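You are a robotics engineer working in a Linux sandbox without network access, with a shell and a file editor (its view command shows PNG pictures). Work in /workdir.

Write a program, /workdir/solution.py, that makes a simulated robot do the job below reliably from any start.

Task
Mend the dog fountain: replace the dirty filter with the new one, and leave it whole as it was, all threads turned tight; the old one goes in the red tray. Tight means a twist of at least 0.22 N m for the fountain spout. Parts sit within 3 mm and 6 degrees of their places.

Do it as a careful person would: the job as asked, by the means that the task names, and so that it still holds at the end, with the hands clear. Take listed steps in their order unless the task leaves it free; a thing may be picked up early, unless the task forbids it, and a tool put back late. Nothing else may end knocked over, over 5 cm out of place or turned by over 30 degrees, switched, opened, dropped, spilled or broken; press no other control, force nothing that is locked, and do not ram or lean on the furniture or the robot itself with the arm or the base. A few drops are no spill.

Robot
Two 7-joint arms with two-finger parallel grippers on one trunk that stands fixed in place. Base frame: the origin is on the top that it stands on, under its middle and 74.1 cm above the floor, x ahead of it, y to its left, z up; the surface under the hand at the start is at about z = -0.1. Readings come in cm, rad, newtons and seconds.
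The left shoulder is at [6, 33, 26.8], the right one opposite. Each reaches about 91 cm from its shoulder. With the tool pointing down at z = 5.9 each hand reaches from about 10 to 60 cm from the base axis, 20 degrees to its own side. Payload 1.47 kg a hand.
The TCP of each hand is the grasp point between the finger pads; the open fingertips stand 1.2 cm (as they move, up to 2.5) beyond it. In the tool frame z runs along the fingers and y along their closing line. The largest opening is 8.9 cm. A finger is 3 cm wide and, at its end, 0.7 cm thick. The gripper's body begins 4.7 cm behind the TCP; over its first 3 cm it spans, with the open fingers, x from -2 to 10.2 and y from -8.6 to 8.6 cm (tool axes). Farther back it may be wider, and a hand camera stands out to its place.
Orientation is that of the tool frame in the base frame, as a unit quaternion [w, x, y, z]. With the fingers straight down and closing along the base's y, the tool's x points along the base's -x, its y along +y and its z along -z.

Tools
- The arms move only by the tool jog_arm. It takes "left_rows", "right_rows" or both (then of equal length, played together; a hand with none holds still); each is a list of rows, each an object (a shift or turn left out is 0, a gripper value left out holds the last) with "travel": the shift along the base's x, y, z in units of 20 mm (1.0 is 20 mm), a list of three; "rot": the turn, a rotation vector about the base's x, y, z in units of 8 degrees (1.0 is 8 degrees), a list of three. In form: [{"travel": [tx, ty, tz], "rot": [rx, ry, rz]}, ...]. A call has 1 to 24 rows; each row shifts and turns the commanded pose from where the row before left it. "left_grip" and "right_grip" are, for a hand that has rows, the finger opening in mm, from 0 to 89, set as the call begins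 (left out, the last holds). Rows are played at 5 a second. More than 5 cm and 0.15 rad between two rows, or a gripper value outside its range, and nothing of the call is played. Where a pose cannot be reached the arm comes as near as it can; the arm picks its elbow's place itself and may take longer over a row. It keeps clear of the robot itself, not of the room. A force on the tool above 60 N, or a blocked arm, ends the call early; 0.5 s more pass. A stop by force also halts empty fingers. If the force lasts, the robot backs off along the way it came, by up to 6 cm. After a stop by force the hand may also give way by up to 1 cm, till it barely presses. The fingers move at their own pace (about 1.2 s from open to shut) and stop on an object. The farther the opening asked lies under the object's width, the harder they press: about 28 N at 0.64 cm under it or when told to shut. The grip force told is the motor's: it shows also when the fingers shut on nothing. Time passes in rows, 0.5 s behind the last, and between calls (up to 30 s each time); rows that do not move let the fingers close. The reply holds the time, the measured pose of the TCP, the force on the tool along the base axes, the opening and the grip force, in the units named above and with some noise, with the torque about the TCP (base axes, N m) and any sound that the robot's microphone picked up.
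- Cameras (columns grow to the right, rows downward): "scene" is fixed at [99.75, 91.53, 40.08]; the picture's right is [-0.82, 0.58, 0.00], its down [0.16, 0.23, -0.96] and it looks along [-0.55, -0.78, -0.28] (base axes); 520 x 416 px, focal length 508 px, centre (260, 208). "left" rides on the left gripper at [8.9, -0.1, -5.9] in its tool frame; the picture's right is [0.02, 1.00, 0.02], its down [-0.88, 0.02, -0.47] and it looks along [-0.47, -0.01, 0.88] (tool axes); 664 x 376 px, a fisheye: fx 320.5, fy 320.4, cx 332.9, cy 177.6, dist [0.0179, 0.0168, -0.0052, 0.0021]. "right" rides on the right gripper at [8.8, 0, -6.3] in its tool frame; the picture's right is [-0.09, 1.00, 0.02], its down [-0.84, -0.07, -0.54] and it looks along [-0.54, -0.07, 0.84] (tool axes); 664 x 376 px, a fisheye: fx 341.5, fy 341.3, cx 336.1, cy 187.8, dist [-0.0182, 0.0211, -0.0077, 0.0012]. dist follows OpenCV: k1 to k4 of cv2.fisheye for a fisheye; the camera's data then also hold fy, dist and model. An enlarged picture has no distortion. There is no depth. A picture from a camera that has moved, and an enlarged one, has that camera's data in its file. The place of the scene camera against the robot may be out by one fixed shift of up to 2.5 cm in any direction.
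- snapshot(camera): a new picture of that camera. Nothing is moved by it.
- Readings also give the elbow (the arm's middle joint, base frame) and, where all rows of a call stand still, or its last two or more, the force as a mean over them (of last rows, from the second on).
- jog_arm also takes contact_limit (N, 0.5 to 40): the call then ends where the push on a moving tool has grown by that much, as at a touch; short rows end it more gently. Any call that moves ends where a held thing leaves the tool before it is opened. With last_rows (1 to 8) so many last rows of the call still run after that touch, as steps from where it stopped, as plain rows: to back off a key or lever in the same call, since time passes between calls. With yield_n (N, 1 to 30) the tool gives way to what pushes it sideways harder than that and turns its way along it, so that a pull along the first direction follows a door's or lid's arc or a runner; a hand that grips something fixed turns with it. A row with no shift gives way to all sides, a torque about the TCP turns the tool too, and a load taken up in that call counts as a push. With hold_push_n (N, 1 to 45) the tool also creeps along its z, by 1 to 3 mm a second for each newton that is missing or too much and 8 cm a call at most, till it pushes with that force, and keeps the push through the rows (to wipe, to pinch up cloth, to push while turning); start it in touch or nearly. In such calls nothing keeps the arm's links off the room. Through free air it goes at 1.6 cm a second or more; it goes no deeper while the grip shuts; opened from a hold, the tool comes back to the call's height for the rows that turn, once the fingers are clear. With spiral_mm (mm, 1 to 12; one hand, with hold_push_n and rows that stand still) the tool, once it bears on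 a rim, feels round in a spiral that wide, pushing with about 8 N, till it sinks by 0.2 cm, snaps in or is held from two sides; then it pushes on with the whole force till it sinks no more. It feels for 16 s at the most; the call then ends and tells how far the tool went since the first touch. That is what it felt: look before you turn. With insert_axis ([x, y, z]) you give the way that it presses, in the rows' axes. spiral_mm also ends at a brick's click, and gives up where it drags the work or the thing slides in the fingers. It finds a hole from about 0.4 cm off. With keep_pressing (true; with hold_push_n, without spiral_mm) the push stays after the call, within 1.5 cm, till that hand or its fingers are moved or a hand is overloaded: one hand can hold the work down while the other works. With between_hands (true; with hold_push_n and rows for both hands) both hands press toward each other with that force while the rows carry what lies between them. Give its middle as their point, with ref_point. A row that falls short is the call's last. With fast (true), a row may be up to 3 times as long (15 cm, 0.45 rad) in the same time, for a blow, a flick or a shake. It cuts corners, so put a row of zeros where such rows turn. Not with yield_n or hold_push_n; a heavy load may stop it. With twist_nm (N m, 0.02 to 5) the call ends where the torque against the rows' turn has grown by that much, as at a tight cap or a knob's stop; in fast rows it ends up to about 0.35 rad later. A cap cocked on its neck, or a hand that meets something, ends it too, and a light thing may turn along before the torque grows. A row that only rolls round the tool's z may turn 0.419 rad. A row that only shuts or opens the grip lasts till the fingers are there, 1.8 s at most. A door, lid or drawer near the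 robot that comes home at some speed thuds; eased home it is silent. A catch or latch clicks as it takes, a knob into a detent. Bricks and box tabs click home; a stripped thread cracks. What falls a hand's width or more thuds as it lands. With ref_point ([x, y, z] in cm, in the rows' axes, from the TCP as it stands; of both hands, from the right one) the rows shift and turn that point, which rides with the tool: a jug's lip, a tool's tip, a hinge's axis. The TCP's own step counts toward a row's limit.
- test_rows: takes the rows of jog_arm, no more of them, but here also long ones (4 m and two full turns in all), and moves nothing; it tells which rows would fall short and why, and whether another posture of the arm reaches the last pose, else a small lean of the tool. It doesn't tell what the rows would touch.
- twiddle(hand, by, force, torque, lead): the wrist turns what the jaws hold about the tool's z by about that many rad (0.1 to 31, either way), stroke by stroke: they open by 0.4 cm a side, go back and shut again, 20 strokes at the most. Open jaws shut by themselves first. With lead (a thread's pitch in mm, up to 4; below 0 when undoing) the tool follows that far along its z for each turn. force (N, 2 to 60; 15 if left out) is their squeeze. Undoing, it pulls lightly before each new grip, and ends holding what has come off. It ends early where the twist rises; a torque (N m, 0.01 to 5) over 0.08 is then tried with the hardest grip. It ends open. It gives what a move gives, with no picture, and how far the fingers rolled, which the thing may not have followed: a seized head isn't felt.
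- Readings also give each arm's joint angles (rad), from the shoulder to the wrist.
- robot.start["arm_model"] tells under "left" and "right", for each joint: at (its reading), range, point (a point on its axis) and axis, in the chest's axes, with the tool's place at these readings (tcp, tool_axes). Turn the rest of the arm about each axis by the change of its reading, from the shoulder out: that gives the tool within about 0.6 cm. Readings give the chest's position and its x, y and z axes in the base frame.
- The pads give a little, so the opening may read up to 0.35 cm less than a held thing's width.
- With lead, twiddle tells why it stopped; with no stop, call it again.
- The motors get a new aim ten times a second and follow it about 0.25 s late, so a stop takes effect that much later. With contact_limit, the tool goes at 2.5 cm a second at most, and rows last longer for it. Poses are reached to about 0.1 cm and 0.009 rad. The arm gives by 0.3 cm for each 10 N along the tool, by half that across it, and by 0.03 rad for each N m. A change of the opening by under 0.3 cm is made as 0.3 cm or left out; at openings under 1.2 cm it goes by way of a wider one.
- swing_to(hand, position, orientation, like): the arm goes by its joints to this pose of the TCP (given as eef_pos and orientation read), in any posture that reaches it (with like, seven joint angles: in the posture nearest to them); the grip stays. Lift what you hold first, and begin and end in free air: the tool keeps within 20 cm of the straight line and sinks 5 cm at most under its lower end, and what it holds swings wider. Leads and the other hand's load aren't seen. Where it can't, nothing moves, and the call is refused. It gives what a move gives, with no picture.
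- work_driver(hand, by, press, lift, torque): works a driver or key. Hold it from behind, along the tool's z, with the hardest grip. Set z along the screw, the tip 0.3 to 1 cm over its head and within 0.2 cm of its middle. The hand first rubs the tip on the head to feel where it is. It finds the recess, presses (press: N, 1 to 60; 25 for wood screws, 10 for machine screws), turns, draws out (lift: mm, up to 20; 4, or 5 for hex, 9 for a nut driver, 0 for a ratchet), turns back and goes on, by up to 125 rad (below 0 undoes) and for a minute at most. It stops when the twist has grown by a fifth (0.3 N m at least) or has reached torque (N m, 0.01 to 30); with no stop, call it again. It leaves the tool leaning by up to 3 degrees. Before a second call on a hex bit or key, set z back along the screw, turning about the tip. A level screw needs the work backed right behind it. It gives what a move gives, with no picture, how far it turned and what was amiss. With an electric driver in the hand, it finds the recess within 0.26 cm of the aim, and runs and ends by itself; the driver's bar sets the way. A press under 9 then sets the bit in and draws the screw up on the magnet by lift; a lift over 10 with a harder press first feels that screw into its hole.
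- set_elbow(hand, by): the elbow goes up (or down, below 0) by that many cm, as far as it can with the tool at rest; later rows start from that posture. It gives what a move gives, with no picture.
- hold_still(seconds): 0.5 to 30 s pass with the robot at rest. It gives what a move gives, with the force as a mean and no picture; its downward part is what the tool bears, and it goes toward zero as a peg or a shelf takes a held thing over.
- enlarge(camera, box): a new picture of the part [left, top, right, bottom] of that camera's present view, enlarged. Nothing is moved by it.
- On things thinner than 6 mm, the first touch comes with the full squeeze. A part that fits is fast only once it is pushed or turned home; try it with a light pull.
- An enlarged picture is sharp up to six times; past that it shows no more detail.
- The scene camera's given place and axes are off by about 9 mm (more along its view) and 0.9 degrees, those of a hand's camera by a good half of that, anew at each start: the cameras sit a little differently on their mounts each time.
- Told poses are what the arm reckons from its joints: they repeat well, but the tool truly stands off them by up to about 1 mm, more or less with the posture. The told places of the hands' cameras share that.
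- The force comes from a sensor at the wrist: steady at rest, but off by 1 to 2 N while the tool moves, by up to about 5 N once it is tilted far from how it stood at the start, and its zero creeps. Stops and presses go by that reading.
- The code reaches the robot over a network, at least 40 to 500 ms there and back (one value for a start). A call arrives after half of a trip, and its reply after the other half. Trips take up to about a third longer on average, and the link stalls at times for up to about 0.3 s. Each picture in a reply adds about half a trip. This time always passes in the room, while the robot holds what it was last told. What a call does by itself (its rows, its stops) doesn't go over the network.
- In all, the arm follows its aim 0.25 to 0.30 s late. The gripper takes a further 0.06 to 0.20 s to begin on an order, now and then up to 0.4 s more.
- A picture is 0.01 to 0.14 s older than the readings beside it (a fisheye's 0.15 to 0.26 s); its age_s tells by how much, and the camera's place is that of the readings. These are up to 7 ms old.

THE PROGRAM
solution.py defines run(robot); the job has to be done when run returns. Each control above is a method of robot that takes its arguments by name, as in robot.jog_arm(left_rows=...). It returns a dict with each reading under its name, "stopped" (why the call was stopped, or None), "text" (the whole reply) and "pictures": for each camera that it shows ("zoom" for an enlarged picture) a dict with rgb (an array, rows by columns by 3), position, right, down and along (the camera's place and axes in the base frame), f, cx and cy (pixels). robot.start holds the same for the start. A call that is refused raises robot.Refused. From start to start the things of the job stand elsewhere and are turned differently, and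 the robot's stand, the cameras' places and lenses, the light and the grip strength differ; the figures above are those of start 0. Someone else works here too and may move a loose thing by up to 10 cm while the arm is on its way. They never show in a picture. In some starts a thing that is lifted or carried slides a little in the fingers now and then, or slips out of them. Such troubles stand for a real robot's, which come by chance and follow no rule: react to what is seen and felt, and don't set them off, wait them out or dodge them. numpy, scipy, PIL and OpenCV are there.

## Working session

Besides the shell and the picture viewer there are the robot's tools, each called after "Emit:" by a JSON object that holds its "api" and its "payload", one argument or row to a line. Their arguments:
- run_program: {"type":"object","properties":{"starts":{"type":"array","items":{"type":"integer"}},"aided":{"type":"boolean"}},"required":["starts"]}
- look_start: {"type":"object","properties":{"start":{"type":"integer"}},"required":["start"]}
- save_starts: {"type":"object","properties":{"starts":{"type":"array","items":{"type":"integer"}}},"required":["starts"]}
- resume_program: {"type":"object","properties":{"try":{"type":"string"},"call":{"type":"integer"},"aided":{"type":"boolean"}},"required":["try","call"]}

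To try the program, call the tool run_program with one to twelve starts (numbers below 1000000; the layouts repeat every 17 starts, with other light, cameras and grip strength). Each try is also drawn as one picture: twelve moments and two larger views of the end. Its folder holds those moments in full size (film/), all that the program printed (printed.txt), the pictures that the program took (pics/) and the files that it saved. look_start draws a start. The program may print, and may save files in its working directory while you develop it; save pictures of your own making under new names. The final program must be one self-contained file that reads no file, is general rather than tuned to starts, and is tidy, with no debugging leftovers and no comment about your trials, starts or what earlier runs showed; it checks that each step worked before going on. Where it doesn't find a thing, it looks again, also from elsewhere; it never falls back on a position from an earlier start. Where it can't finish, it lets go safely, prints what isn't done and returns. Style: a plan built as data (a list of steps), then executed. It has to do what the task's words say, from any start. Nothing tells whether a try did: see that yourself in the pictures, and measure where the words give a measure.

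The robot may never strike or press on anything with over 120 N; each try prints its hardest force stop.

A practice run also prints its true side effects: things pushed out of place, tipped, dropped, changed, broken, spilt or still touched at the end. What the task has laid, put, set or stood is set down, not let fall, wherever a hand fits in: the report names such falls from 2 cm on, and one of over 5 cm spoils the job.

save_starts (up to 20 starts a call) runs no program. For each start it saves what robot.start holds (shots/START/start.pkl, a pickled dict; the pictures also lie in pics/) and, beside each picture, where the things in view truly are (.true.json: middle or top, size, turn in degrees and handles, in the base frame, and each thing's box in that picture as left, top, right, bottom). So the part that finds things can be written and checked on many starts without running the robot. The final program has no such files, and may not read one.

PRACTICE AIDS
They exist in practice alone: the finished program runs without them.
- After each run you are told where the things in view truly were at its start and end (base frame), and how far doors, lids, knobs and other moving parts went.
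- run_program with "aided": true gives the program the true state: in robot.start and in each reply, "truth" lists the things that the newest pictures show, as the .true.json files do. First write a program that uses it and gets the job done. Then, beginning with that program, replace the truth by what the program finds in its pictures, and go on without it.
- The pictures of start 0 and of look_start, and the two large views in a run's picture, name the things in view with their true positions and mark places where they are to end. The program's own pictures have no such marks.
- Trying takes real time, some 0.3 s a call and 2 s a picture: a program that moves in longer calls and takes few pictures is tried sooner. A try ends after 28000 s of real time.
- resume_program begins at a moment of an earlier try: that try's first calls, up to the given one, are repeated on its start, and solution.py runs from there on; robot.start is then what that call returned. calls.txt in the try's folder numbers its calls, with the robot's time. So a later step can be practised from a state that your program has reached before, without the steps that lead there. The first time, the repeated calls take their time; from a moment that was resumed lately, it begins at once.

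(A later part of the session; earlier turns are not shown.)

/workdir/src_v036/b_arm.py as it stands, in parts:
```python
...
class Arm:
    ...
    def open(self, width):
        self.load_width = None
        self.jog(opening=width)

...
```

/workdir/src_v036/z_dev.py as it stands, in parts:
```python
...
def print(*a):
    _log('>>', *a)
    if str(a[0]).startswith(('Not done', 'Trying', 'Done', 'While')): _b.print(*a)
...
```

Emit:
{"api": "run_program", "payload": {
  "starts": [224,225,226,227,228,229,230,231,232,233,234,235],
  "aided": false
}}

```text
start 224: the program ran to its end; ended at 1147 s after 532 calls; force stops 0; side effects: none; picture: runs/037_start224/film.png
truly, at the start (base frame, cm): fountain bowl middle [45.9, 24.9, 5.9], turned 132.0 degrees; new filter middle [78.1, -2.7, 1.8], turned -19.0 degrees; filter cage middle [45.9, 24.9, 5.6], turned 132.0 degrees; drinking dish middle [45.9, 24.9, 8.9], turned 132.0 degrees; fountain spout middle [45.9, 24.9, 11.7], turned 6.0 degrees; dirty filter middle [45.9, 24.9, 5.3], turned 132.0 degrees; fountain scrap top [10.3, 13.0, 0.0], turned 167.0 degrees; dog fountain leaflet middle [43.6, -15.2, 12.9], turned 169.0 degrees
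truly, at the end (base frame, cm): fountain bowl middle [45.7, 24.2, 5.9], turned 133.0 degrees; new filter middle [45.8, 24.2, 5.3], turned -48.0 degrees; filter cage middle [45.7, 24.2, 5.6], turned -178.0 degrees; drinking dish middle [45.8, 24.2, 8.9], turned 131.0 degrees; fountain spout middle [45.7, 24.2, 11.6], turned -4.0 degrees; dirty filter middle [10.5, 12.9, 1.8], turned -27.0 degrees; fountain scrap top [10.3, 13.0, 0.0], turned 167.0 degrees; dog fountain leaflet middle [43.6, -15.2, 12.9], turned 169.0 degrees; yellow t-shirt middle [48.5, -37.3, 2.8], its own corners (two of the hem, then the upper outer ends) [[49.3, -29.5, -0.3], [49.0, -36.7, -0.3], [37.9, -40.6, -0.3], [57.0, -33.2, -0.3]], the middle of its top edge [44.9, -45.2, 0.1], 20% lying open
Trying to take the cage off: the left fingers stopped at 4.76 cm, not at 5.7
Trying to take the cage off: the fingers don't get round the cage
Trying to fit the spout: the left fingers stopped at 0.0 cm, not at 3.1
Done: the new filter is in, the spout is tight and the old filter is in the red tray.

start 225: the program ran to its end; ended at 733 s after 382 calls; force stops 0; side effects: none; picture: runs/037_start225/film.png
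truly, at the start (base frame, cm): fountain bowl middle [49.5, 21.1, 5.8], turned 172.0 degrees; new filter middle [83.9, 10.2, 1.3], turned 125.0 degrees; filter cage middle [49.5, 21.1, 5.5], turned 172.0 degrees; drinking dish middle [49.5, 21.1, 9.1], turned 172.0 degrees; fountain spout middle [49.5, 21.1, 12.1], turned 43.0 degrees; dirty filter middle [49.5, 21.1, 5.2], turned 172.0 degrees; fountain scrap top [27.9, 15.0, -0.5], turned -151.0 degrees; dog fountain leaflet middle [49.1, -9.4, 12.3], turned 173.0 degrees; red tray middle [27.9, 15.0, 0.9], turned -151.0 degrees
truly, at the end (base frame, cm): fountain bowl middle [50.2, 20.3, 5.8], turned 173.0 degrees; new filter middle [50.2, 20.3, 5.2], turned 80.0 degrees; filter cage middle [50.3, 20.3, 5.5], turned 172.0 degrees; drinking dish middle [50.3, 20.3, 9.1], turned 174.0 degrees; fountain spout middle [50.2, 20.3, 12.0], turned 87.0 degrees; dirty filter middle [27.9, 15.3, 1.4], turned 76.0 degrees; fountain scrap top [27.9, 15.0, -0.5], turned -151.0 degrees; red tray middle [27.9, 15.0, 0.9], turned -151.0 degrees; yellow t-shirt middle [53.2, -32.0, 2.2], its own corners (two of the hem, then the upper outer ends) [[53.9, -24.1, -0.8], [53.7, -31.4, -0.8], [42.7, -35.4, -0.8], [61.6, -27.7, -0.8]], the middle of its top edge [49.7, -39.9, -0.4], 20% lying open; dog fountain leaflet middle [49.1, -9.4, 12.3], turned 173.0 degrees
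Done: the new filter is in, the spout is tight and the old filter is in the red tray.

start 226: the program ran to its end; ended at 693 s after 372 calls; force stops 0; side effects: none; picture: runs/037_start226/film.png
truly, at the start (base frame, cm): fountain bowl middle [53.7, 23.5, 6.6], turned 160.0 degrees; new filter middle [81.8, 10.0, 2.2], turned 150.0 degrees; filter cage middle [53.7, 23.5, 6.3], turned 160.0 degrees; drinking dish middle [53.7, 23.5, 9.8], turned 160.0 degrees; fountain spout middle [53.7, 23.5, 12.7], turned 160.0 degrees; dirty filter middle [53.7, 23.5, 6.0], turned 160.0 degrees; fountain scrap top [17.9, 14.0, 0.4], turned 161.0 degrees; dog fountain leaflet middle [46.1, -8.2, 13.2], turned 175.0 degrees; red tray middle [17.9, 14.0, 1.6], turned 161.0 degrees; yellow t-shirt middle [55.6, -30.4, 3.2], its own corners (two of the hem, then the upper outer ends) [[55.9, -22.5, 0.1], [56.1, -29.7, 0.1], [45.4, -34.4, 0.1], [63.8, -25.6, 0.1]], the middle of its top edge [52.6, -38.5, 0.5], 20% lying open
truly, at the end (base frame, cm): fountain bowl middle [55.3, 22.3, 6.6], turned 155.0 degrees; new filter middle [55.3, 22.3, 6.0], turned 123.0 degrees; filter cage middle [55.3, 22.3, 6.3], turned 155.0 degrees; drinking dish middle [55.4, 22.4, 9.8], turned 155.0 degrees; fountain spout middle [55.3, 22.3, 12.7], turned 60.0 degrees; dirty filter middle [18.0, 14.0, 2.2], turned 73.0 degrees; fountain scrap top [17.9, 14.0, 0.4], turned 161.0 degrees; dog fountain leaflet middle [46.1, -8.2, 13.2], turned 175.0 degrees; yellow t-shirt middle [55.6, -30.4, 3.2], its own corners (two of the hem, then the upper outer ends) [[55.9, -22.5, 0.1], [56.1, -29.7, 0.1], [45.4, -34.4, 0.1], [63.8, -25.6, 0.1]], the middle of its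 top edge [52.6, -38.5, 0.5], 20% lying open
Done: the new filter is in, the spout is tight and the old filter is in the red tray.

start 227: the program ran to its end; ended at 709 s after 381 calls; force stops 0; side effects: none; picture: runs/037_start227/film.png
truly, at the start (base frame, cm): fountain bowl middle [49.9, 18.2, 6.8], turned 130.0 degrees; new filter middle [86.8, 1.9, 2.2], turned 102.0 degrees; filter cage middle [49.9, 18.2, 6.4], turned 130.0 degrees; drinking dish middle [49.9, 18.2, 10.1], turned 130.0 degrees; fountain spout middle [49.9, 18.2, 13.0], turned 130.0 degrees; dirty filter middle [49.9, 18.2, 6.1], turned 130.0 degrees; fountain scrap top [14.1, 11.0, 0.4], turned 172.0 degrees; dog fountain leaflet middle [52.0, -12.7, 13.2], turned 177.0 degrees; red tray middle [14.1, 11.0, 1.8], turned 172.0 degrees
truly, at the end (base frame, cm): fountain bowl middle [49.9, 17.3, 6.8], turned 127.0 degrees; new filter middle [50.0, 17.3, 6.1], turned 24.0 degrees; filter cage middle [50.0, 17.3, 6.4], turned 128.0 degrees; drinking dish middle [50.0, 17.3, 10.0], turned 127.0 degrees; fountain spout middle [49.9, 17.3, 13.0], turned 103.0 degrees; dirty filter middle [14.1, 10.9, 2.3], turned -12.0 degrees; fountain scrap top [14.1, 11.0, 0.4], turned 172.0 degrees; dog fountain leaflet middle [52.0, -12.7, 13.2], turned 177.0 degrees
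Done: the new filter is in, the spout is tight and the old filter is in the red tray.

start 228: the program ran to its end; ended at 631 s after 320 calls; force stops 0; side effects: none; picture: runs/037_start228/film.png
truly, at the start (base frame, cm): fountain bowl middle [51.1, 14.8, 5.6], turned 137.0 degrees; new filter middle [78.1, 2.8, 1.7], turned -60.0 degrees; filter cage middle [51.1, 14.8, 5.3], turned 137.0 degrees; drinking dish middle [51.1, 14.8, 8.5], turned 137.0 degrees; fountain spout middle [51.1, 14.8, 11.2], turned 64.0 degrees; dirty filter middle [51.1, 14.8, 5.0], turned 137.0 degrees; fountain scrap top [16.8, 18.2, 0.0], turned -174.0 degrees; dog fountain leaflet middle [32.9, -13.8, 12.9], turned 168.0 degrees; red tray middle [16.8, 18.2, 1.3], turned -174.0 degrees
truly, at the end (base frame, cm): fountain bowl middle [51.3, 14.4, 5.6], turned 136.0 degrees; new filter middle [51.3, 14.4, 5.0], turned -89.0 degrees; filter cage middle [51.4, 14.4, 5.3], turned 135.0 degrees; drinking dish middle [51.4, 14.4, 8.5], turned 135.0 degrees; fountain spout middle [51.3, 14.4, 11.0], turned 74.0 degrees; dirty filter middle [17.1, 18.5, 1.7], turned 21.0 degrees; fountain scrap top [16.9, 18.2, 0.0], turned -174.0 degrees; dog fountain leaflet middle [32.9, -13.8, 12.9], turned 168.0 degrees; yellow t-shirt middle [44.1, -38.8, 2.8], its own corners (two of the hem, then the upper outer ends) [[45.5, -31.0, -0.2], [44.7, -38.2, -0.2], [33.4, -41.3, -0.3], [52.9, -35.3, -0.3]], the middle of its top edge [40.0, -46.5, 0.1], 20% lying open
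Done: the new filter is in, the spout is tight and the old filter is in the red tray.

start 229: the program ran to its end; ended at 583 s after 319 calls; force stops 0; side effects: none; picture: runs/037_start229/film.png
truly, at the start (base frame, cm): fountain bowl middle [47.4, 16.2, 5.4], turned -163.0 degrees; new filter middle [89.8, 10.8, 1.5], turned -14.0 degrees; filter cage middle [47.4, 16.2, 5.1], turned -163.0 degrees; drinking dish middle [47.4, 16.2, 8.3], turned -163.0 degrees; fountain spout middle [47.4, 16.2, 10.8], turned -163.0 degrees; dirty filter middle [47.4, 16.2, 4.8], turned -163.0 degrees; fountain scrap top [21.4, 5.8, -0.2], turned 154.0 degrees; dog fountain leaflet middle [55.6, -10.4, 12.7], turned -179.0 degrees; red tray middle [21.4, 5.8, 1.2], turned 154.0 degrees; yellow t-shirt middle [62.4, -33.2, 2.6], its own corners (two of the hem, then the upper outer ends) [[61.8, -25.3, -0.5], [62.8, -32.5, -0.5], [52.6, -38.3, -0.5], [70.0, -27.6, -0.5]], the middle of its top edge [60.3, -41.6, -0.1], 20% lying open
truly, at the end (base frame, cm): fountain bowl middle [47.1, 15.9, 5.4], turned -165.0 degrees; new filter middle [47.1, 15.9, 4.8], turned -104.0 degrees; filter cage middle [47.1, 15.8, 5.1], turned -165.0 degrees; drinking dish middle [47.2, 15.9, 8.3], turned -165.0 degrees; fountain spout middle [47.1, 15.9, 10.8], turned 121.0 degrees; dirty filter middle [21.2, 5.8, 1.5], turned 105.0 degrees; fountain scrap top [21.4, 5.8, -0.2], turned 154.0 degrees
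Done: the new filter is in, the spout is tight and the old filter is in the red tray.

start 230: the program ran to its end; ended at 709 s after 396 calls; force stops 0; side effects: none; picture: runs/037_start230/film.png
truly, at the start (base frame, cm): fountain bowl middle [49.3, 14.8, 6.9], turned 146.0 degrees; new filter middle [85.0, -1.6, 2.3], turned 176.0 degrees; filter cage middle [49.3, 14.8, 6.6], turned 146.0 degrees; drinking dish middle [49.3, 14.8, 10.2], turned 146.0 degrees; fountain spout middle [49.3, 14.8, 13.3], turned -113.0 degrees; dirty filter middle [49.3, 14.8, 6.2], turned 146.0 degrees; fountain scrap top [17.0, 7.6, 0.3], turned 170.0 degrees; dog fountain leaflet middle [49.0, -18.9, 13.2], turned 166.0 degrees; red tray middle [17.0, 7.6, 1.7], turned 170.0 degrees
truly, at the end (base frame, cm): fountain bowl middle [48.8, 14.3, 6.9], turned 148.0 degrees; new filter middle [48.8, 14.3, 6.2], turned 98.0 degrees; filter cage middle [48.9, 14.2, 6.5], turned 147.0 degrees; drinking dish middle [48.9, 14.2, 10.2], turned 152.0 degrees; fountain spout middle [48.8, 14.3, 13.2], turned 89.0 degrees; dirty filter middle [17.2, 7.5, 2.3], turned 84.0 degrees; fountain scrap top [17.0, 7.6, 0.3], turned 170.0 degrees; dog fountain leaflet middle [49.0, -18.9, 13.2], turned 166.0 degrees; yellow t-shirt middle [51.7, -41.7, 3.1], its own corners (two of the hem, then the upper outer ends) [[52.6, -33.8, 0.1], [52.2, -41.1, 0.1], [41.1, -44.8, 0.1], [60.2, -37.6, 0.1]], the middle of its top edge [48.0, -49.5, 0.5], 20% lying open
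Done: the new filter is in, the spout is tight and the old filter is in the red tray.

start 231: the program ran to its end; ended at 712 s after 337 calls; force stops 0; side effects: none; picture: runs/037_start231/film.png
truly, at the start (base frame, cm): fountain bowl middle [50.3, 13.3, 5.7], turned -164.0 degrees; new filter middle [80.5, -1.1, 1.8], turned 138.0 degrees; filter cage middle [50.3, 13.3, 5.5], turned -164.0 degrees; drinking dish middle [50.3, 13.3, 8.6], turned -164.0 degrees; fountain spout middle [50.3, 13.3, 11.4], turned 85.0 degrees; dirty filter middle [50.3, 13.3, 5.2], turned -164.0 degrees; fountain scrap top [17.5, 13.0, 0.1], turned 172.0 degrees; dog fountain leaflet middle [44.4, -12.3, 13.0], turned 168.0 degrees; red tray middle [17.5, 13.0, 1.4], turned 172.0 degrees
truly, at the end (base frame, cm): fountain bowl middle [50.3, 12.3, 5.7], turned -169.0 degrees; new filter middle [50.3, 12.3, 5.2], turned 89.0 degrees; filter cage middle [50.3, 12.3, 5.5], turned -168.0 degrees; drinking dish middle [50.3, 12.3, 8.6], turned -168.0 degrees; fountain spout middle [50.3, 12.3, 11.2], turned 96.0 degrees; dirty filter middle [17.7, 13.0, 1.8], turned 137.0 degrees; yellow t-shirt middle [46.5, -37.1, 2.9], its own corners (two of the hem, then the upper outer ends) [[47.6, -29.3, -0.1], [47.0, -36.5, -0.1], [35.9, -40.0, -0.2], [55.1, -33.3, -0.2]], the middle of its top edge [42.6, -44.9, 0.2], 20% lying open; dog fountain leaflet middle [44.4, -12.3, 13.0], turned 168.0 degrees
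Done: the new filter is in, the spout is tight and the old filter is in the red tray.

start 232: the program ran to its end; ended at 720 s after 382 calls; force stops 0; side effects: none; picture: runs/037_start232/film.png
truly, at the start (base frame, cm): fountain bowl middle [48.8, 27.8, 6.0], turned -173.0 degrees; new filter middle [77.4, 28.3, 1.9], turned 72.0 degrees; filter cage middle [48.8, 27.8, 5.7], turned -173.0 degrees; drinking dish middle [48.8, 27.8, 8.9], turned -173.0 degrees; fountain spout middle [48.8, 27.8, 11.6], turned -81.0 degrees; dirty filter middle [48.8, 27.8, 5.4], turned -173.0 degrees; fountain scrap top [17.5, 12.4, 0.3], turned -164.0 degrees; dog fountain leaflet middle [52.4, -0.7, 13.1], turned -167.0 degrees; red tray middle [17.5, 12.4, 1.7], turned -164.0 degrees
truly, at the end (base frame, cm): fountain bowl middle [48.6, 27.3, 6.0], turned -177.0 degrees; new filter middle [48.6, 27.3, 5.4], turned -125.0 degrees; filter cage middle [48.6, 27.3, 5.7], turned -177.0 degrees; drinking dish middle [48.6, 27.4, 8.9], turned -171.0 degrees; fountain spout middle [48.6, 27.3, 11.6], turned 151.0 degrees; dirty filter middle [17.5, 12.3, 2.0], turned 73.0 degrees; fountain scrap top [17.5, 12.4, 0.3], turned -164.0 degrees; dog fountain leaflet middle [52.4, -0.7, 13.1], turned -167.0 degrees
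Done: the new filter is in, the spout is tight and the old filter is in the red tray.

start 233: the program ran to its end; ended at 857 s after 402 calls; force stops 0; side effects: none; picture: runs/037_start233/film.png
truly, at the start (base frame, cm): fountain bowl middle [54.5, 16.4, 6.4], turned 168.0 degrees; new filter middle [88.5, 5.5, 1.9], turned 30.0 degrees; filter cage middle [54.5, 16.4, 6.1], turned 168.0 degrees; drinking dish middle [54.5, 16.4, 9.7], turned 168.0 degrees; fountain spout middle [54.5, 16.4, 12.8], turned 108.0 degrees; dirty filter middle [54.5, 16.4, 5.8], turned 168.0 degrees; fountain scrap top [20.3, 7.5, 0.0], turned 162.0 degrees; dog fountain leaflet middle [55.5, -8.5, 12.9], turned 176.0 degrees; red tray middle [20.3, 7.5, 1.3], turned 162.0 degrees
truly, at the end (base frame, cm): fountain bowl middle [54.5, 15.8, 6.4], turned 168.0 degrees; new filter middle [54.5, 15.8, 5.8], turned -57.0 degrees; filter cage middle [54.6, 15.8, 6.1], turned 166.0 degrees; drinking dish middle [54.5, 15.8, 9.7], turned 157.0 degrees; fountain spout middle [54.5, 15.8, 12.6], turned 60.0 degrees; dirty filter middle [20.5, 7.4, 1.9], turned 103.0 degrees; fountain scrap top [20.3, 7.5, 0.0], turned 162.0 degrees; dog fountain leaflet middle [55.5, -8.5, 12.9], turned 176.0 degrees
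Done: the new filter is in, the spout is tight and the old filter is in the red tray.

start 234: the program ran to its end; ended at 663 s after 357 calls; force stops 0; side effects: none; picture: runs/037_start234/film.png
truly, at the start (base frame, cm): fountain bowl middle [53.5, 14.8, 5.8], turned 173.0 degrees; new filter middle [86.9, -4.5, 1.8], turned 41.0 degrees; filter cage middle [53.5, 14.8, 5.5], turned 173.0 degrees; drinking dish middle [53.5, 14.8, 8.7], turned 173.0 degrees; fountain spout middle [53.5, 14.8, 11.3], turned -102.0 degrees; dirty filter middle [53.5, 14.8, 5.2], turned 173.0 degrees; fountain scrap top [19.8, 13.8, 0.2], turned 151.0 degrees; dog fountain leaflet middle [52.8, -12.4, 13.0], turned 173.0 degrees; red tray middle [19.8, 13.8, 1.5], turned 151.0 degrees; yellow t-shirt middle [55.5, -38.0, 2.9], its own corners (two of the hem, then the upper outer ends) [[56.1, -30.1, -0.1], [56.0, -37.4, -0.1], [45.0, -41.5, -0.1], [63.9, -33.7, -0.1]], the middle of its top edge [52.1, -46.0, 0.3], 20% lying open
truly, at the end (base frame, cm): fountain bowl middle [53.7, 14.3, 5.8], turned 168.0 degrees; new filter middle [53.7, 14.2, 5.2], turned -29.0 degrees; filter cage middle [53.7, 14.3, 5.5], turned 171.0 degrees; drinking dish middle [53.7, 14.3, 8.7], turned 171.0 degrees; fountain spout middle [53.7, 14.3, 11.3], turned 64.0 degrees; dirty filter middle [20.0, 13.6, 1.8], turned 90.0 degrees; fountain scrap top [19.8, 13.8, 0.2], turned 151.0 degrees; dog fountain leaflet middle [52.8, -12.4, 13.0], turned 173.0 degrees; yellow t-shirt middle [55.5, -38.0, 2.9], its own corners (two of the hem, then the upper outer ends) [[56.1, -30.1, -0.1], [56.0, -37.4, -0.1], [45.0, -41.5, -0.1], [63.9, -33.7, -0.1]], the middle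 of its top edge [52.1, -46.0, 0.3], 20% lying open
Done: the new filter is in, the spout is tight and the old filter is in the red tray.

start 235: the program ran to its end; ended at 566 s after 310 calls; force stops 0; side effects: none; picture: runs/037_start235/film.png
truly, at the start (base frame, cm): fountain bowl middle [42.2, 23.9, 5.0], turned 173.0 degrees; new filter middle [73.8, 26.7, 1.1], turned 76.0 degrees; filter cage middle [42.2, 23.9, 4.8], turned 173.0 degrees; drinking dish middle [42.2, 23.9, 7.9], turned 173.0 degrees; fountain spout middle [42.2, 23.9, 10.6], turned -40.0 degrees; dirty filter middle [42.2, 23.9, 4.5], turned 173.0 degrees; fountain scrap top [10.6, 16.4, -0.6], turned -150.0 degrees; dog fountain leaflet middle [47.7, -1.8, 12.3], turned -171.0 degrees; yellow t-shirt middle [58.2, -23.1, 2.2], its own corners (two of the hem, then the upper outer ends) [[56.4, -15.4, -0.8], [58.5, -22.3, -0.8], [49.4, -29.6, -0.9], [64.8, -16.4, -0.9]], the middle of its top edge [57.5, -31.7, -0.5], 20% lying open
truly, at the end (base frame, cm): fountain bowl middle [42.0, 23.5, 5.0], turned 173.0 degrees; new filter middle [42.0, 23.5, 4.5], turned -146.0 degrees; filter cage middle [42.1, 23.5, 4.7], turned 172.0 degrees; drinking dish middle [42.1, 23.5, 7.9], turned 172.0 degrees; fountain spout middle [42.0, 23.5, 10.5], turned 97.0 degrees; dirty filter middle [10.2, 17.0, 1.1], turned 47.0 degrees; fountain scrap top [10.6, 16.3, -0.6], turned -150.0 degrees; dog fountain leaflet middle [47.7, -1.8, 12.3], turned -171.0 degrees
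Done: the new filter is in, the spout is tight and the old filter is in the red tray.
```

View /workdir/runs/037_start224/film.png

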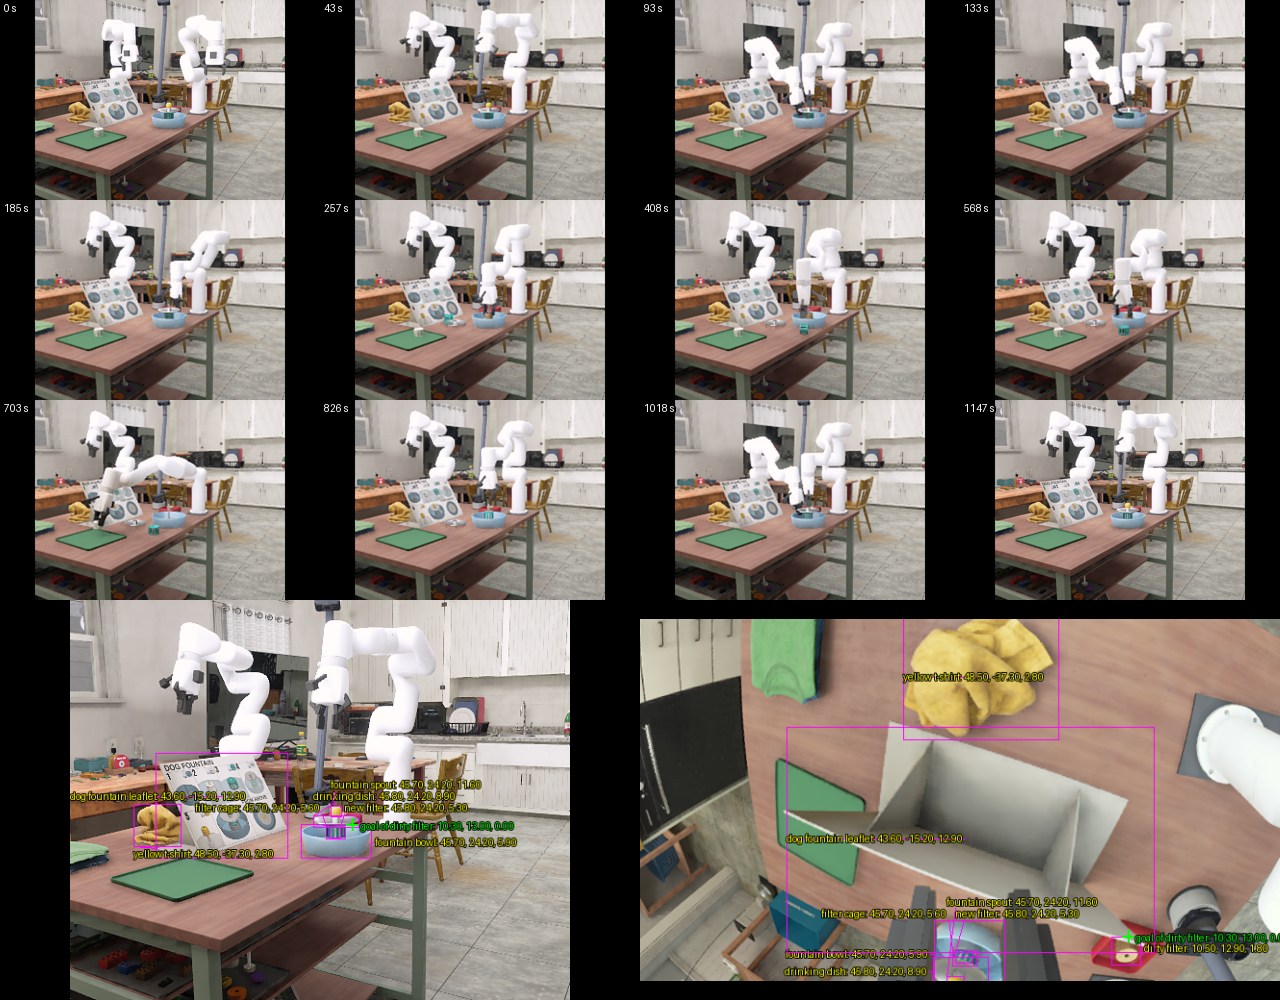

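```bash
cd /workdir && ls runs/037_start224/pics/*.png | xargs -n1 basename | tr '\n' ' '; echo; ls runs/037_start224/film; sed -n 115,260p runs/037_start224/calls.txt | cut -c1-80 | paste - - - -
```

```text
000_left.png 000_right.png 000_scene.png 008_left.png 010_zoom.png 011_left.png 014_zoom.png 016_zoom.png 017_left.png 020_zoom.png 022_zoom.png 025_zoom.png 027_zoom.png 028_left.png 031_left.png 033_left.png 037_left.png 041_left.png 044_left.png 049_left.png 055_left.png 119_zoom.png 128_left.png 139_zoom.png 154_left.png 169_left.png 180_left.png 181_zoom.png 184_zoom.png 188_zoom.png 200_left.png 201_zoom.png 205_zoom.png 226_left.png 227_zoom.png 231_zoom.png 249_left.png 250_zoom.png 254_zoom.png 271_left.png 272_zoom.png 276_zoom.png 294_left.png 295_zoom.png 299_zoom.png 308_zoom.png 317_left.png 321_left.png 326_left.png 343_left.png 346_zoom.png 355_left.png 357_left.png 358_zoom.png 361_zoom.png 370_left.png 373_zoom.png 384_left.png 395_left.png 396_zoom.png 399_zoom.png 408_left.png 410_zoom.png 421_left.png 431_left.png 433_left.png 434_zoom.png 437_zoom.png 446_zoom.png 457_left.png 466_left.png 467_zoom.png 470_zoom.png 484_left.png 485_zoom.png 487_zoom.png 490_zoom.png 498_left.png 501_zoom.png 511_left.png 519_left.png 523_left.png 528_left.png 583_zoom.png 
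00_0s.png
01_43s.png
02_93s.png
03_133s.png
04_185s.png
05_257s.png
06_408s.png
07_568s.png
08_703s.png
09_826s.png
10_1018s.png
11_1147s.png
115 232.9 s jog_arm	116 234.5 s jog_arm	117 236.8 s jog_arm	118 238.2 s jog_arm
119 240.0 s jog_arm	120 241.8 s jog_arm	121 243.8 s jog_arm	122 246.6 s jog_arm
123 247.0 s snapshot	124 249.1 s jog_arm	125 253.1 s jog_arm	126 254.5 s jog_arm
127 256.8 s jog_arm	128 258.2 s jog_arm	129 263.8 s jog_arm	130 265.0 s jog_arm
131 267.3 s jog_arm	132 268.2 s swing_to	133 270.6 s jog_arm	134 271.9 s swing_to
135 273.9 s jog_arm	136 274.2 s snapshot	137 276.1 s jog_arm	138 281.7 s jog_arm
139 283.1 s jog_arm	140 286.0 s jog_arm	141 287.4 s jog_arm	142 289.2 s jog_arm
143 291.0 s jog_arm	144 292.6 s jog_arm	145 295.0 s jog_arm	146 295.3 s snapshot
147 296.2 s enlarge	148 303.6 s jog_arm	149 303.9 s enlarge	150 307.8 s jog_arm
151 310.6 s jog_arm	152 312.6 s jog_arm	153 312.8 s enlarge	154 314.6 s jog_arm
155 317.4 s jog_arm	156 318.6 s jog_arm	157 324.2 s jog_arm	158 326.6 s jog_arm
159 328.0 s jog_arm	160 329.0 s swing_to	161 331.4 s jog_arm	162 333.8 s swing_to
163 337.2 s jog_arm	164 337.5 s snapshot	165 338.2 s enlarge	166 346.9 s jog_arm
167 349.0 s jog_arm	168 349.3 s enlarge	169 351.1 s jog_arm	170 354.1 s jog_arm
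171 355.5 s jog_arm	172 357.3 s jog_arm	173 359.6 s jog_arm	174 361.9 s jog_arm
175 364.5 s jog_arm	176 367.1 s jog_arm	177 370.7 s jog_arm	178 376.3 s jog_arm
179 378.3 s jog_arm	180 383.9 s jog_arm	181 385.4 s jog_arm	182 386.8 s jog_arm
183 388.6 s jog_arm	184 390.4 s jog_arm	185 392.4 s jog_arm	186 396.0 s jog_arm
187 396.3 s snapshot	188 397.1 s enlarge	189 406.1 s jog_arm	190 408.1 s jog_arm
191 408.4 s enlarge	192 410.2 s jog_arm	193 413.2 s jog_arm	194 414.6 s jog_arm
195 416.4 s jog_arm	196 418.8 s jog_arm	197 422.8 s jog_arm	198 426.4 s jog_arm
199 432.1 s jog_arm	200 434.3 s jog_arm	201 439.9 s jog_arm	202 441.4 s jog_arm
203 442.8 s jog_arm	204 444.6 s jog_arm	205 446.4 s jog_arm	206 448.4 s jog_arm
207 452.0 s jog_arm	208 452.3 s snapshot	209 453.0 s enlarge	210 460.1 s jog_arm
211 462.1 s jog_arm	212 462.4 s enlarge	213 464.5 s jog_arm	214 467.3 s jog_arm
215 468.7 s jog_arm	216 470.6 s jog_arm	217 472.9 s jog_arm	218 475.2 s jog_arm
219 478.8 s jog_arm	220 484.4 s jog_arm	221 486.4 s jog_arm	222 492.2 s jog_arm
223 493.7 s jog_arm	224 495.4 s jog_arm	225 497.2 s jog_arm	226 499.2 s jog_arm
227 502.8 s jog_arm	228 503.1 s snapshot	229 503.9 s enlarge	230 512.5 s jog_arm
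231 514.5 s jog_arm	232 514.8 s enlarge	233 516.6 s jog_arm	234 519.6 s jog_arm
235 521.0 s jog_arm	236 522.8 s jog_arm	237 525.3 s jog_arm	238 528.3 s jog_arm
239 531.9 s jog_arm	240 537.5 s jog_arm	241 539.7 s jog_arm	242 545.4 s jog_arm
243 546.8 s jog_arm	244 548.2 s jog_arm	245 550.0 s jog_arm	246 551.8 s jog_arm
247 553.8 s jog_arm	248 557.3 s jog_arm	249 557.6 s snapshot	250 558.4 s enlarge
251 566.2 s jog_arm	252 568.2 s jog_arm	253 568.5 s enlarge	254 570.3 s jog_arm
255 573.1 s jog_arm	256 574.6 s jog_arm	257 576.9 s jog_arm	258 579.3 s jog_arm
259 581.5 s jog_arm	260 583.1 s jog_arm		
```

```bash
cd /workdir && python3 -c "
from PIL import Image, ImageDraw
def sheet(names,out,cols=4,w=440,h=330):
    o=Image.new('RGB',(cols*w,((len(names)+cols-1)//cols)*h))
    for k,n in enumerate(names):
        im=Image.open(f'runs/037_start224/pics/{n}.png').convert('RGB'); im.thumbnail((w,h))
        ImageDraw.Draw(im).text((4,4),n,fill=(255,0,0))
        o.paste(im,((k%cols)*w,(k//cols)*h))
    o.save(out)
sheet(['128_left','139_zoom','154_left','169_left','180_left','181_zoom','188_zoom','205_zoom','231_zoom','254_zoom','276_zoom','299_zoom'],'/tmp/a224.png')
sheet(['466_left','467_zoom','470_zoom','484_left','485_zoom','490_zoom','501_zoom','583_zoom'],'/tmp/b224.png')
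"
```

```text
(no output)
```

View /tmp/a224.png

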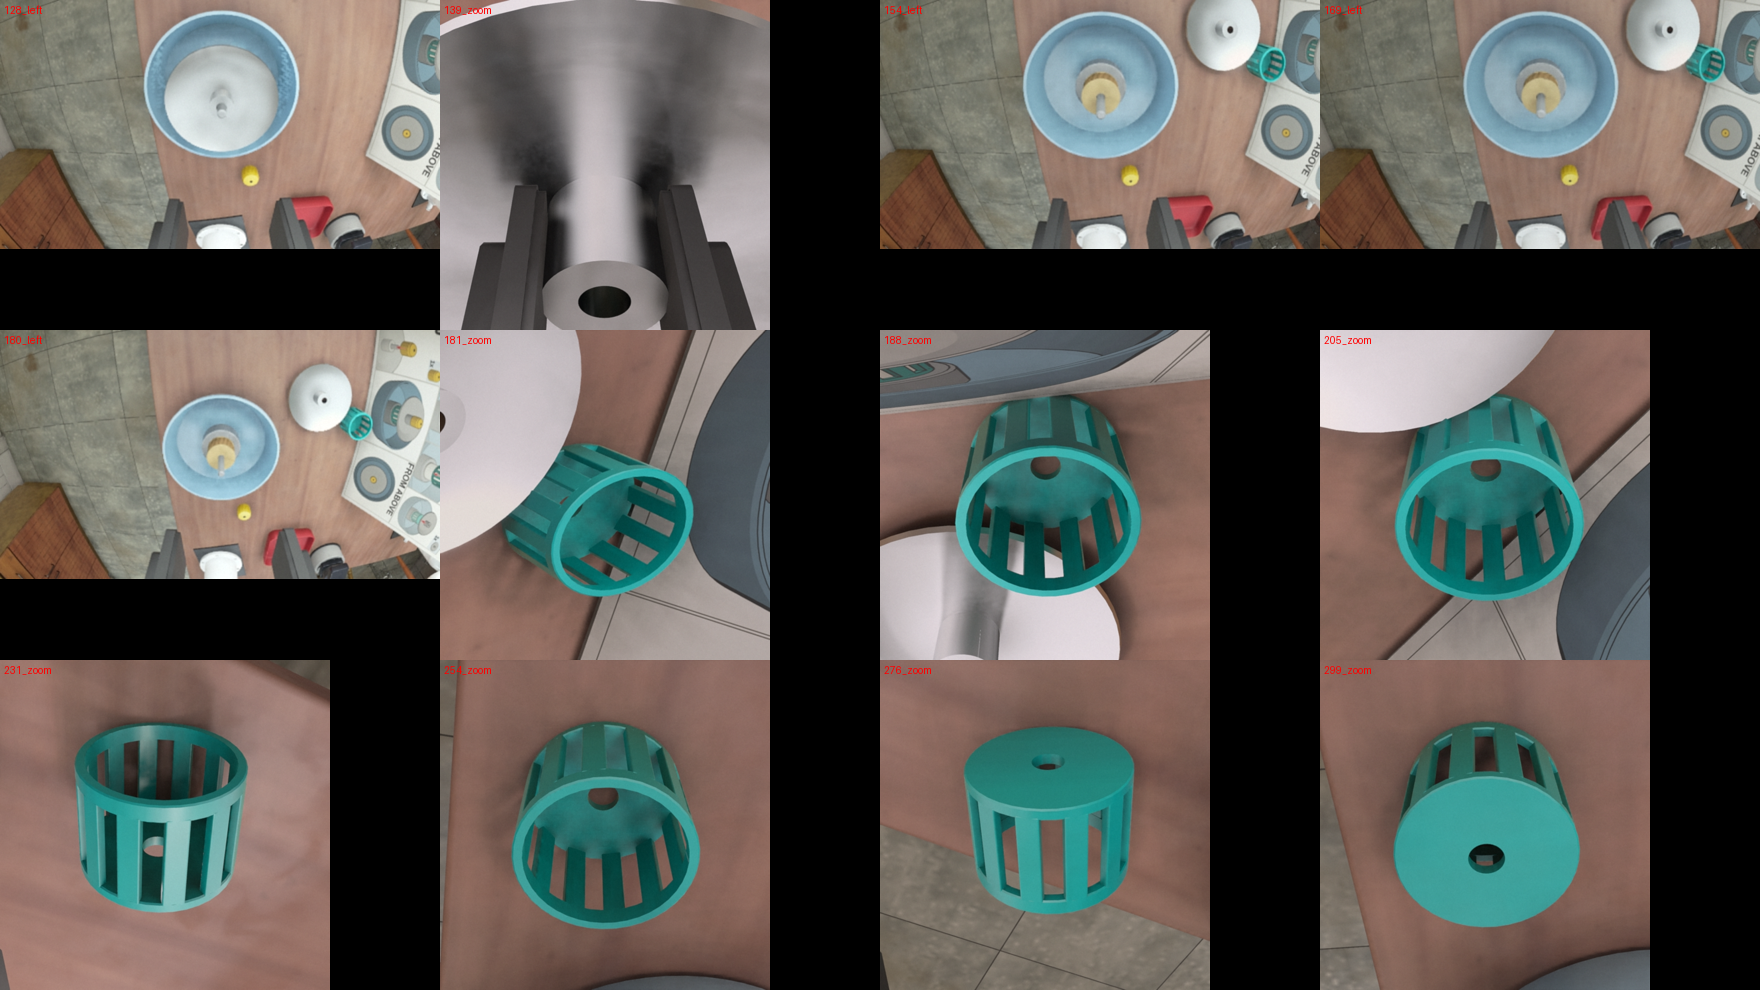

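View /tmp/b224.png

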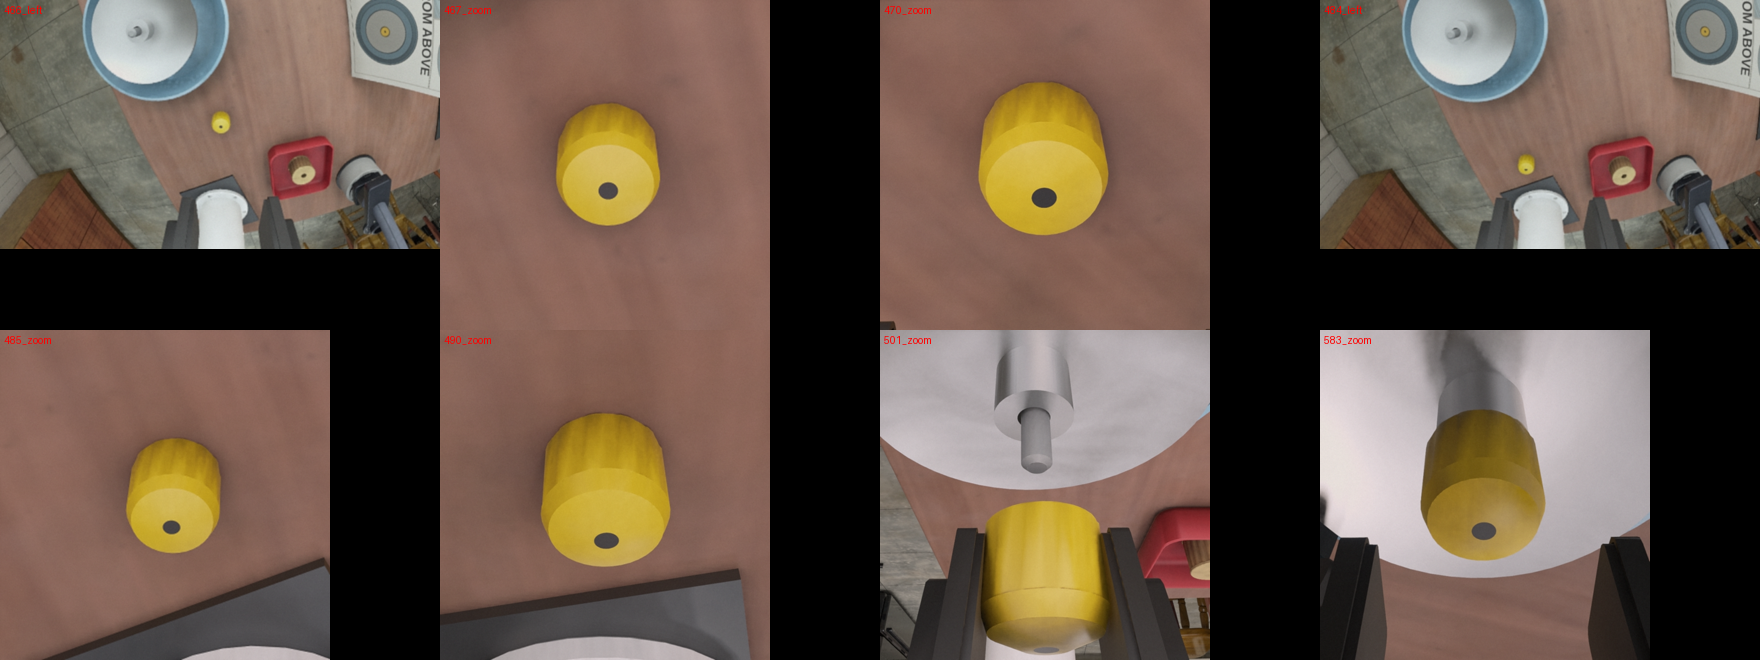

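```bash
cd /workdir && python3 - <<'E'
from PIL import Image, ImageDraw
import glob, json, os, numpy as np
# wide views that look toward the far tray, in 216 and 222
rows=[]
for s in (216,222):
    sel=[]
    for f in sorted(glob.glob(f'runs/036_start{s}/pics/*_left.png')):
        n=int(os.path.basename(f)[:3])
        a=np.asarray(Image.open(f).convert('RGB')).astype(int)[110:270,250:410]
        green=((a[...,1]-a[...,0]>20)&(a[...,1]-a[...,2]>8)).mean()
        if n>100 and green>0.3: sel.append(f)
    print(s,[os.path.basename(f) for f in sel]); rows.append(sel[:3])
o=Image.new('RGB',(664*max(map(len,rows)),376*2))
for r,sel in enumerate(rows):
    for c,f in enumerate(sel):
        im=Image.open(f).convert('RGB'); ImageDraw.Draw(im).text((4,4),f,fill=(255,0,0)); o.paste(im,(664*c,376*r))
o.save('/tmp/miss.png')
o=Image.new('RGB',(4*400,3*400))
for k,s in enumerate(range(224,236)):
    f=sorted(glob.glob(f'runs/037_start{s}/pics/*_zoom.png'))[-1]
    im=Image.open(f).convert('RGB').resize((400,400)); ImageDraw.Draw(im).text((4,4),str(s),fill=(255,0,0)); o.paste(im,((k%4)*400,(k//4)*400))
o.save('/tmp/ends.png')
E
for s in 224 235; do cmp solution.py runs/037_start$s/solution.py && echo same; done; grep -nE "truth|open\(['\"]|pickle|savez|imwrite" solution.py; cat runs/036_start2*/printed.txt runs/037_start2*/printed.txt | grep -o "Trying[^D]*" 
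```

```text
216 ['210_left.png', '229_left.png', '235_left.png', '253_left.png', '265_left.png']
222 ['212_left.png', '230_left.png']
same
same
Trying to fit the new filter: the left fingers stopped at 0.0 cm, not at 5.2
Trying to fit the new filter: the left fingers stopped at 0.0 cm, not at 5.3
Trying to take the cage off: the left fingers stopped at 4.76 cm, not at 5.7
Trying to take the cage off: the fingers don't get round the cage
Trying to fit the spout: the left fingers stopped at 0.0 cm, not at 3.1
```

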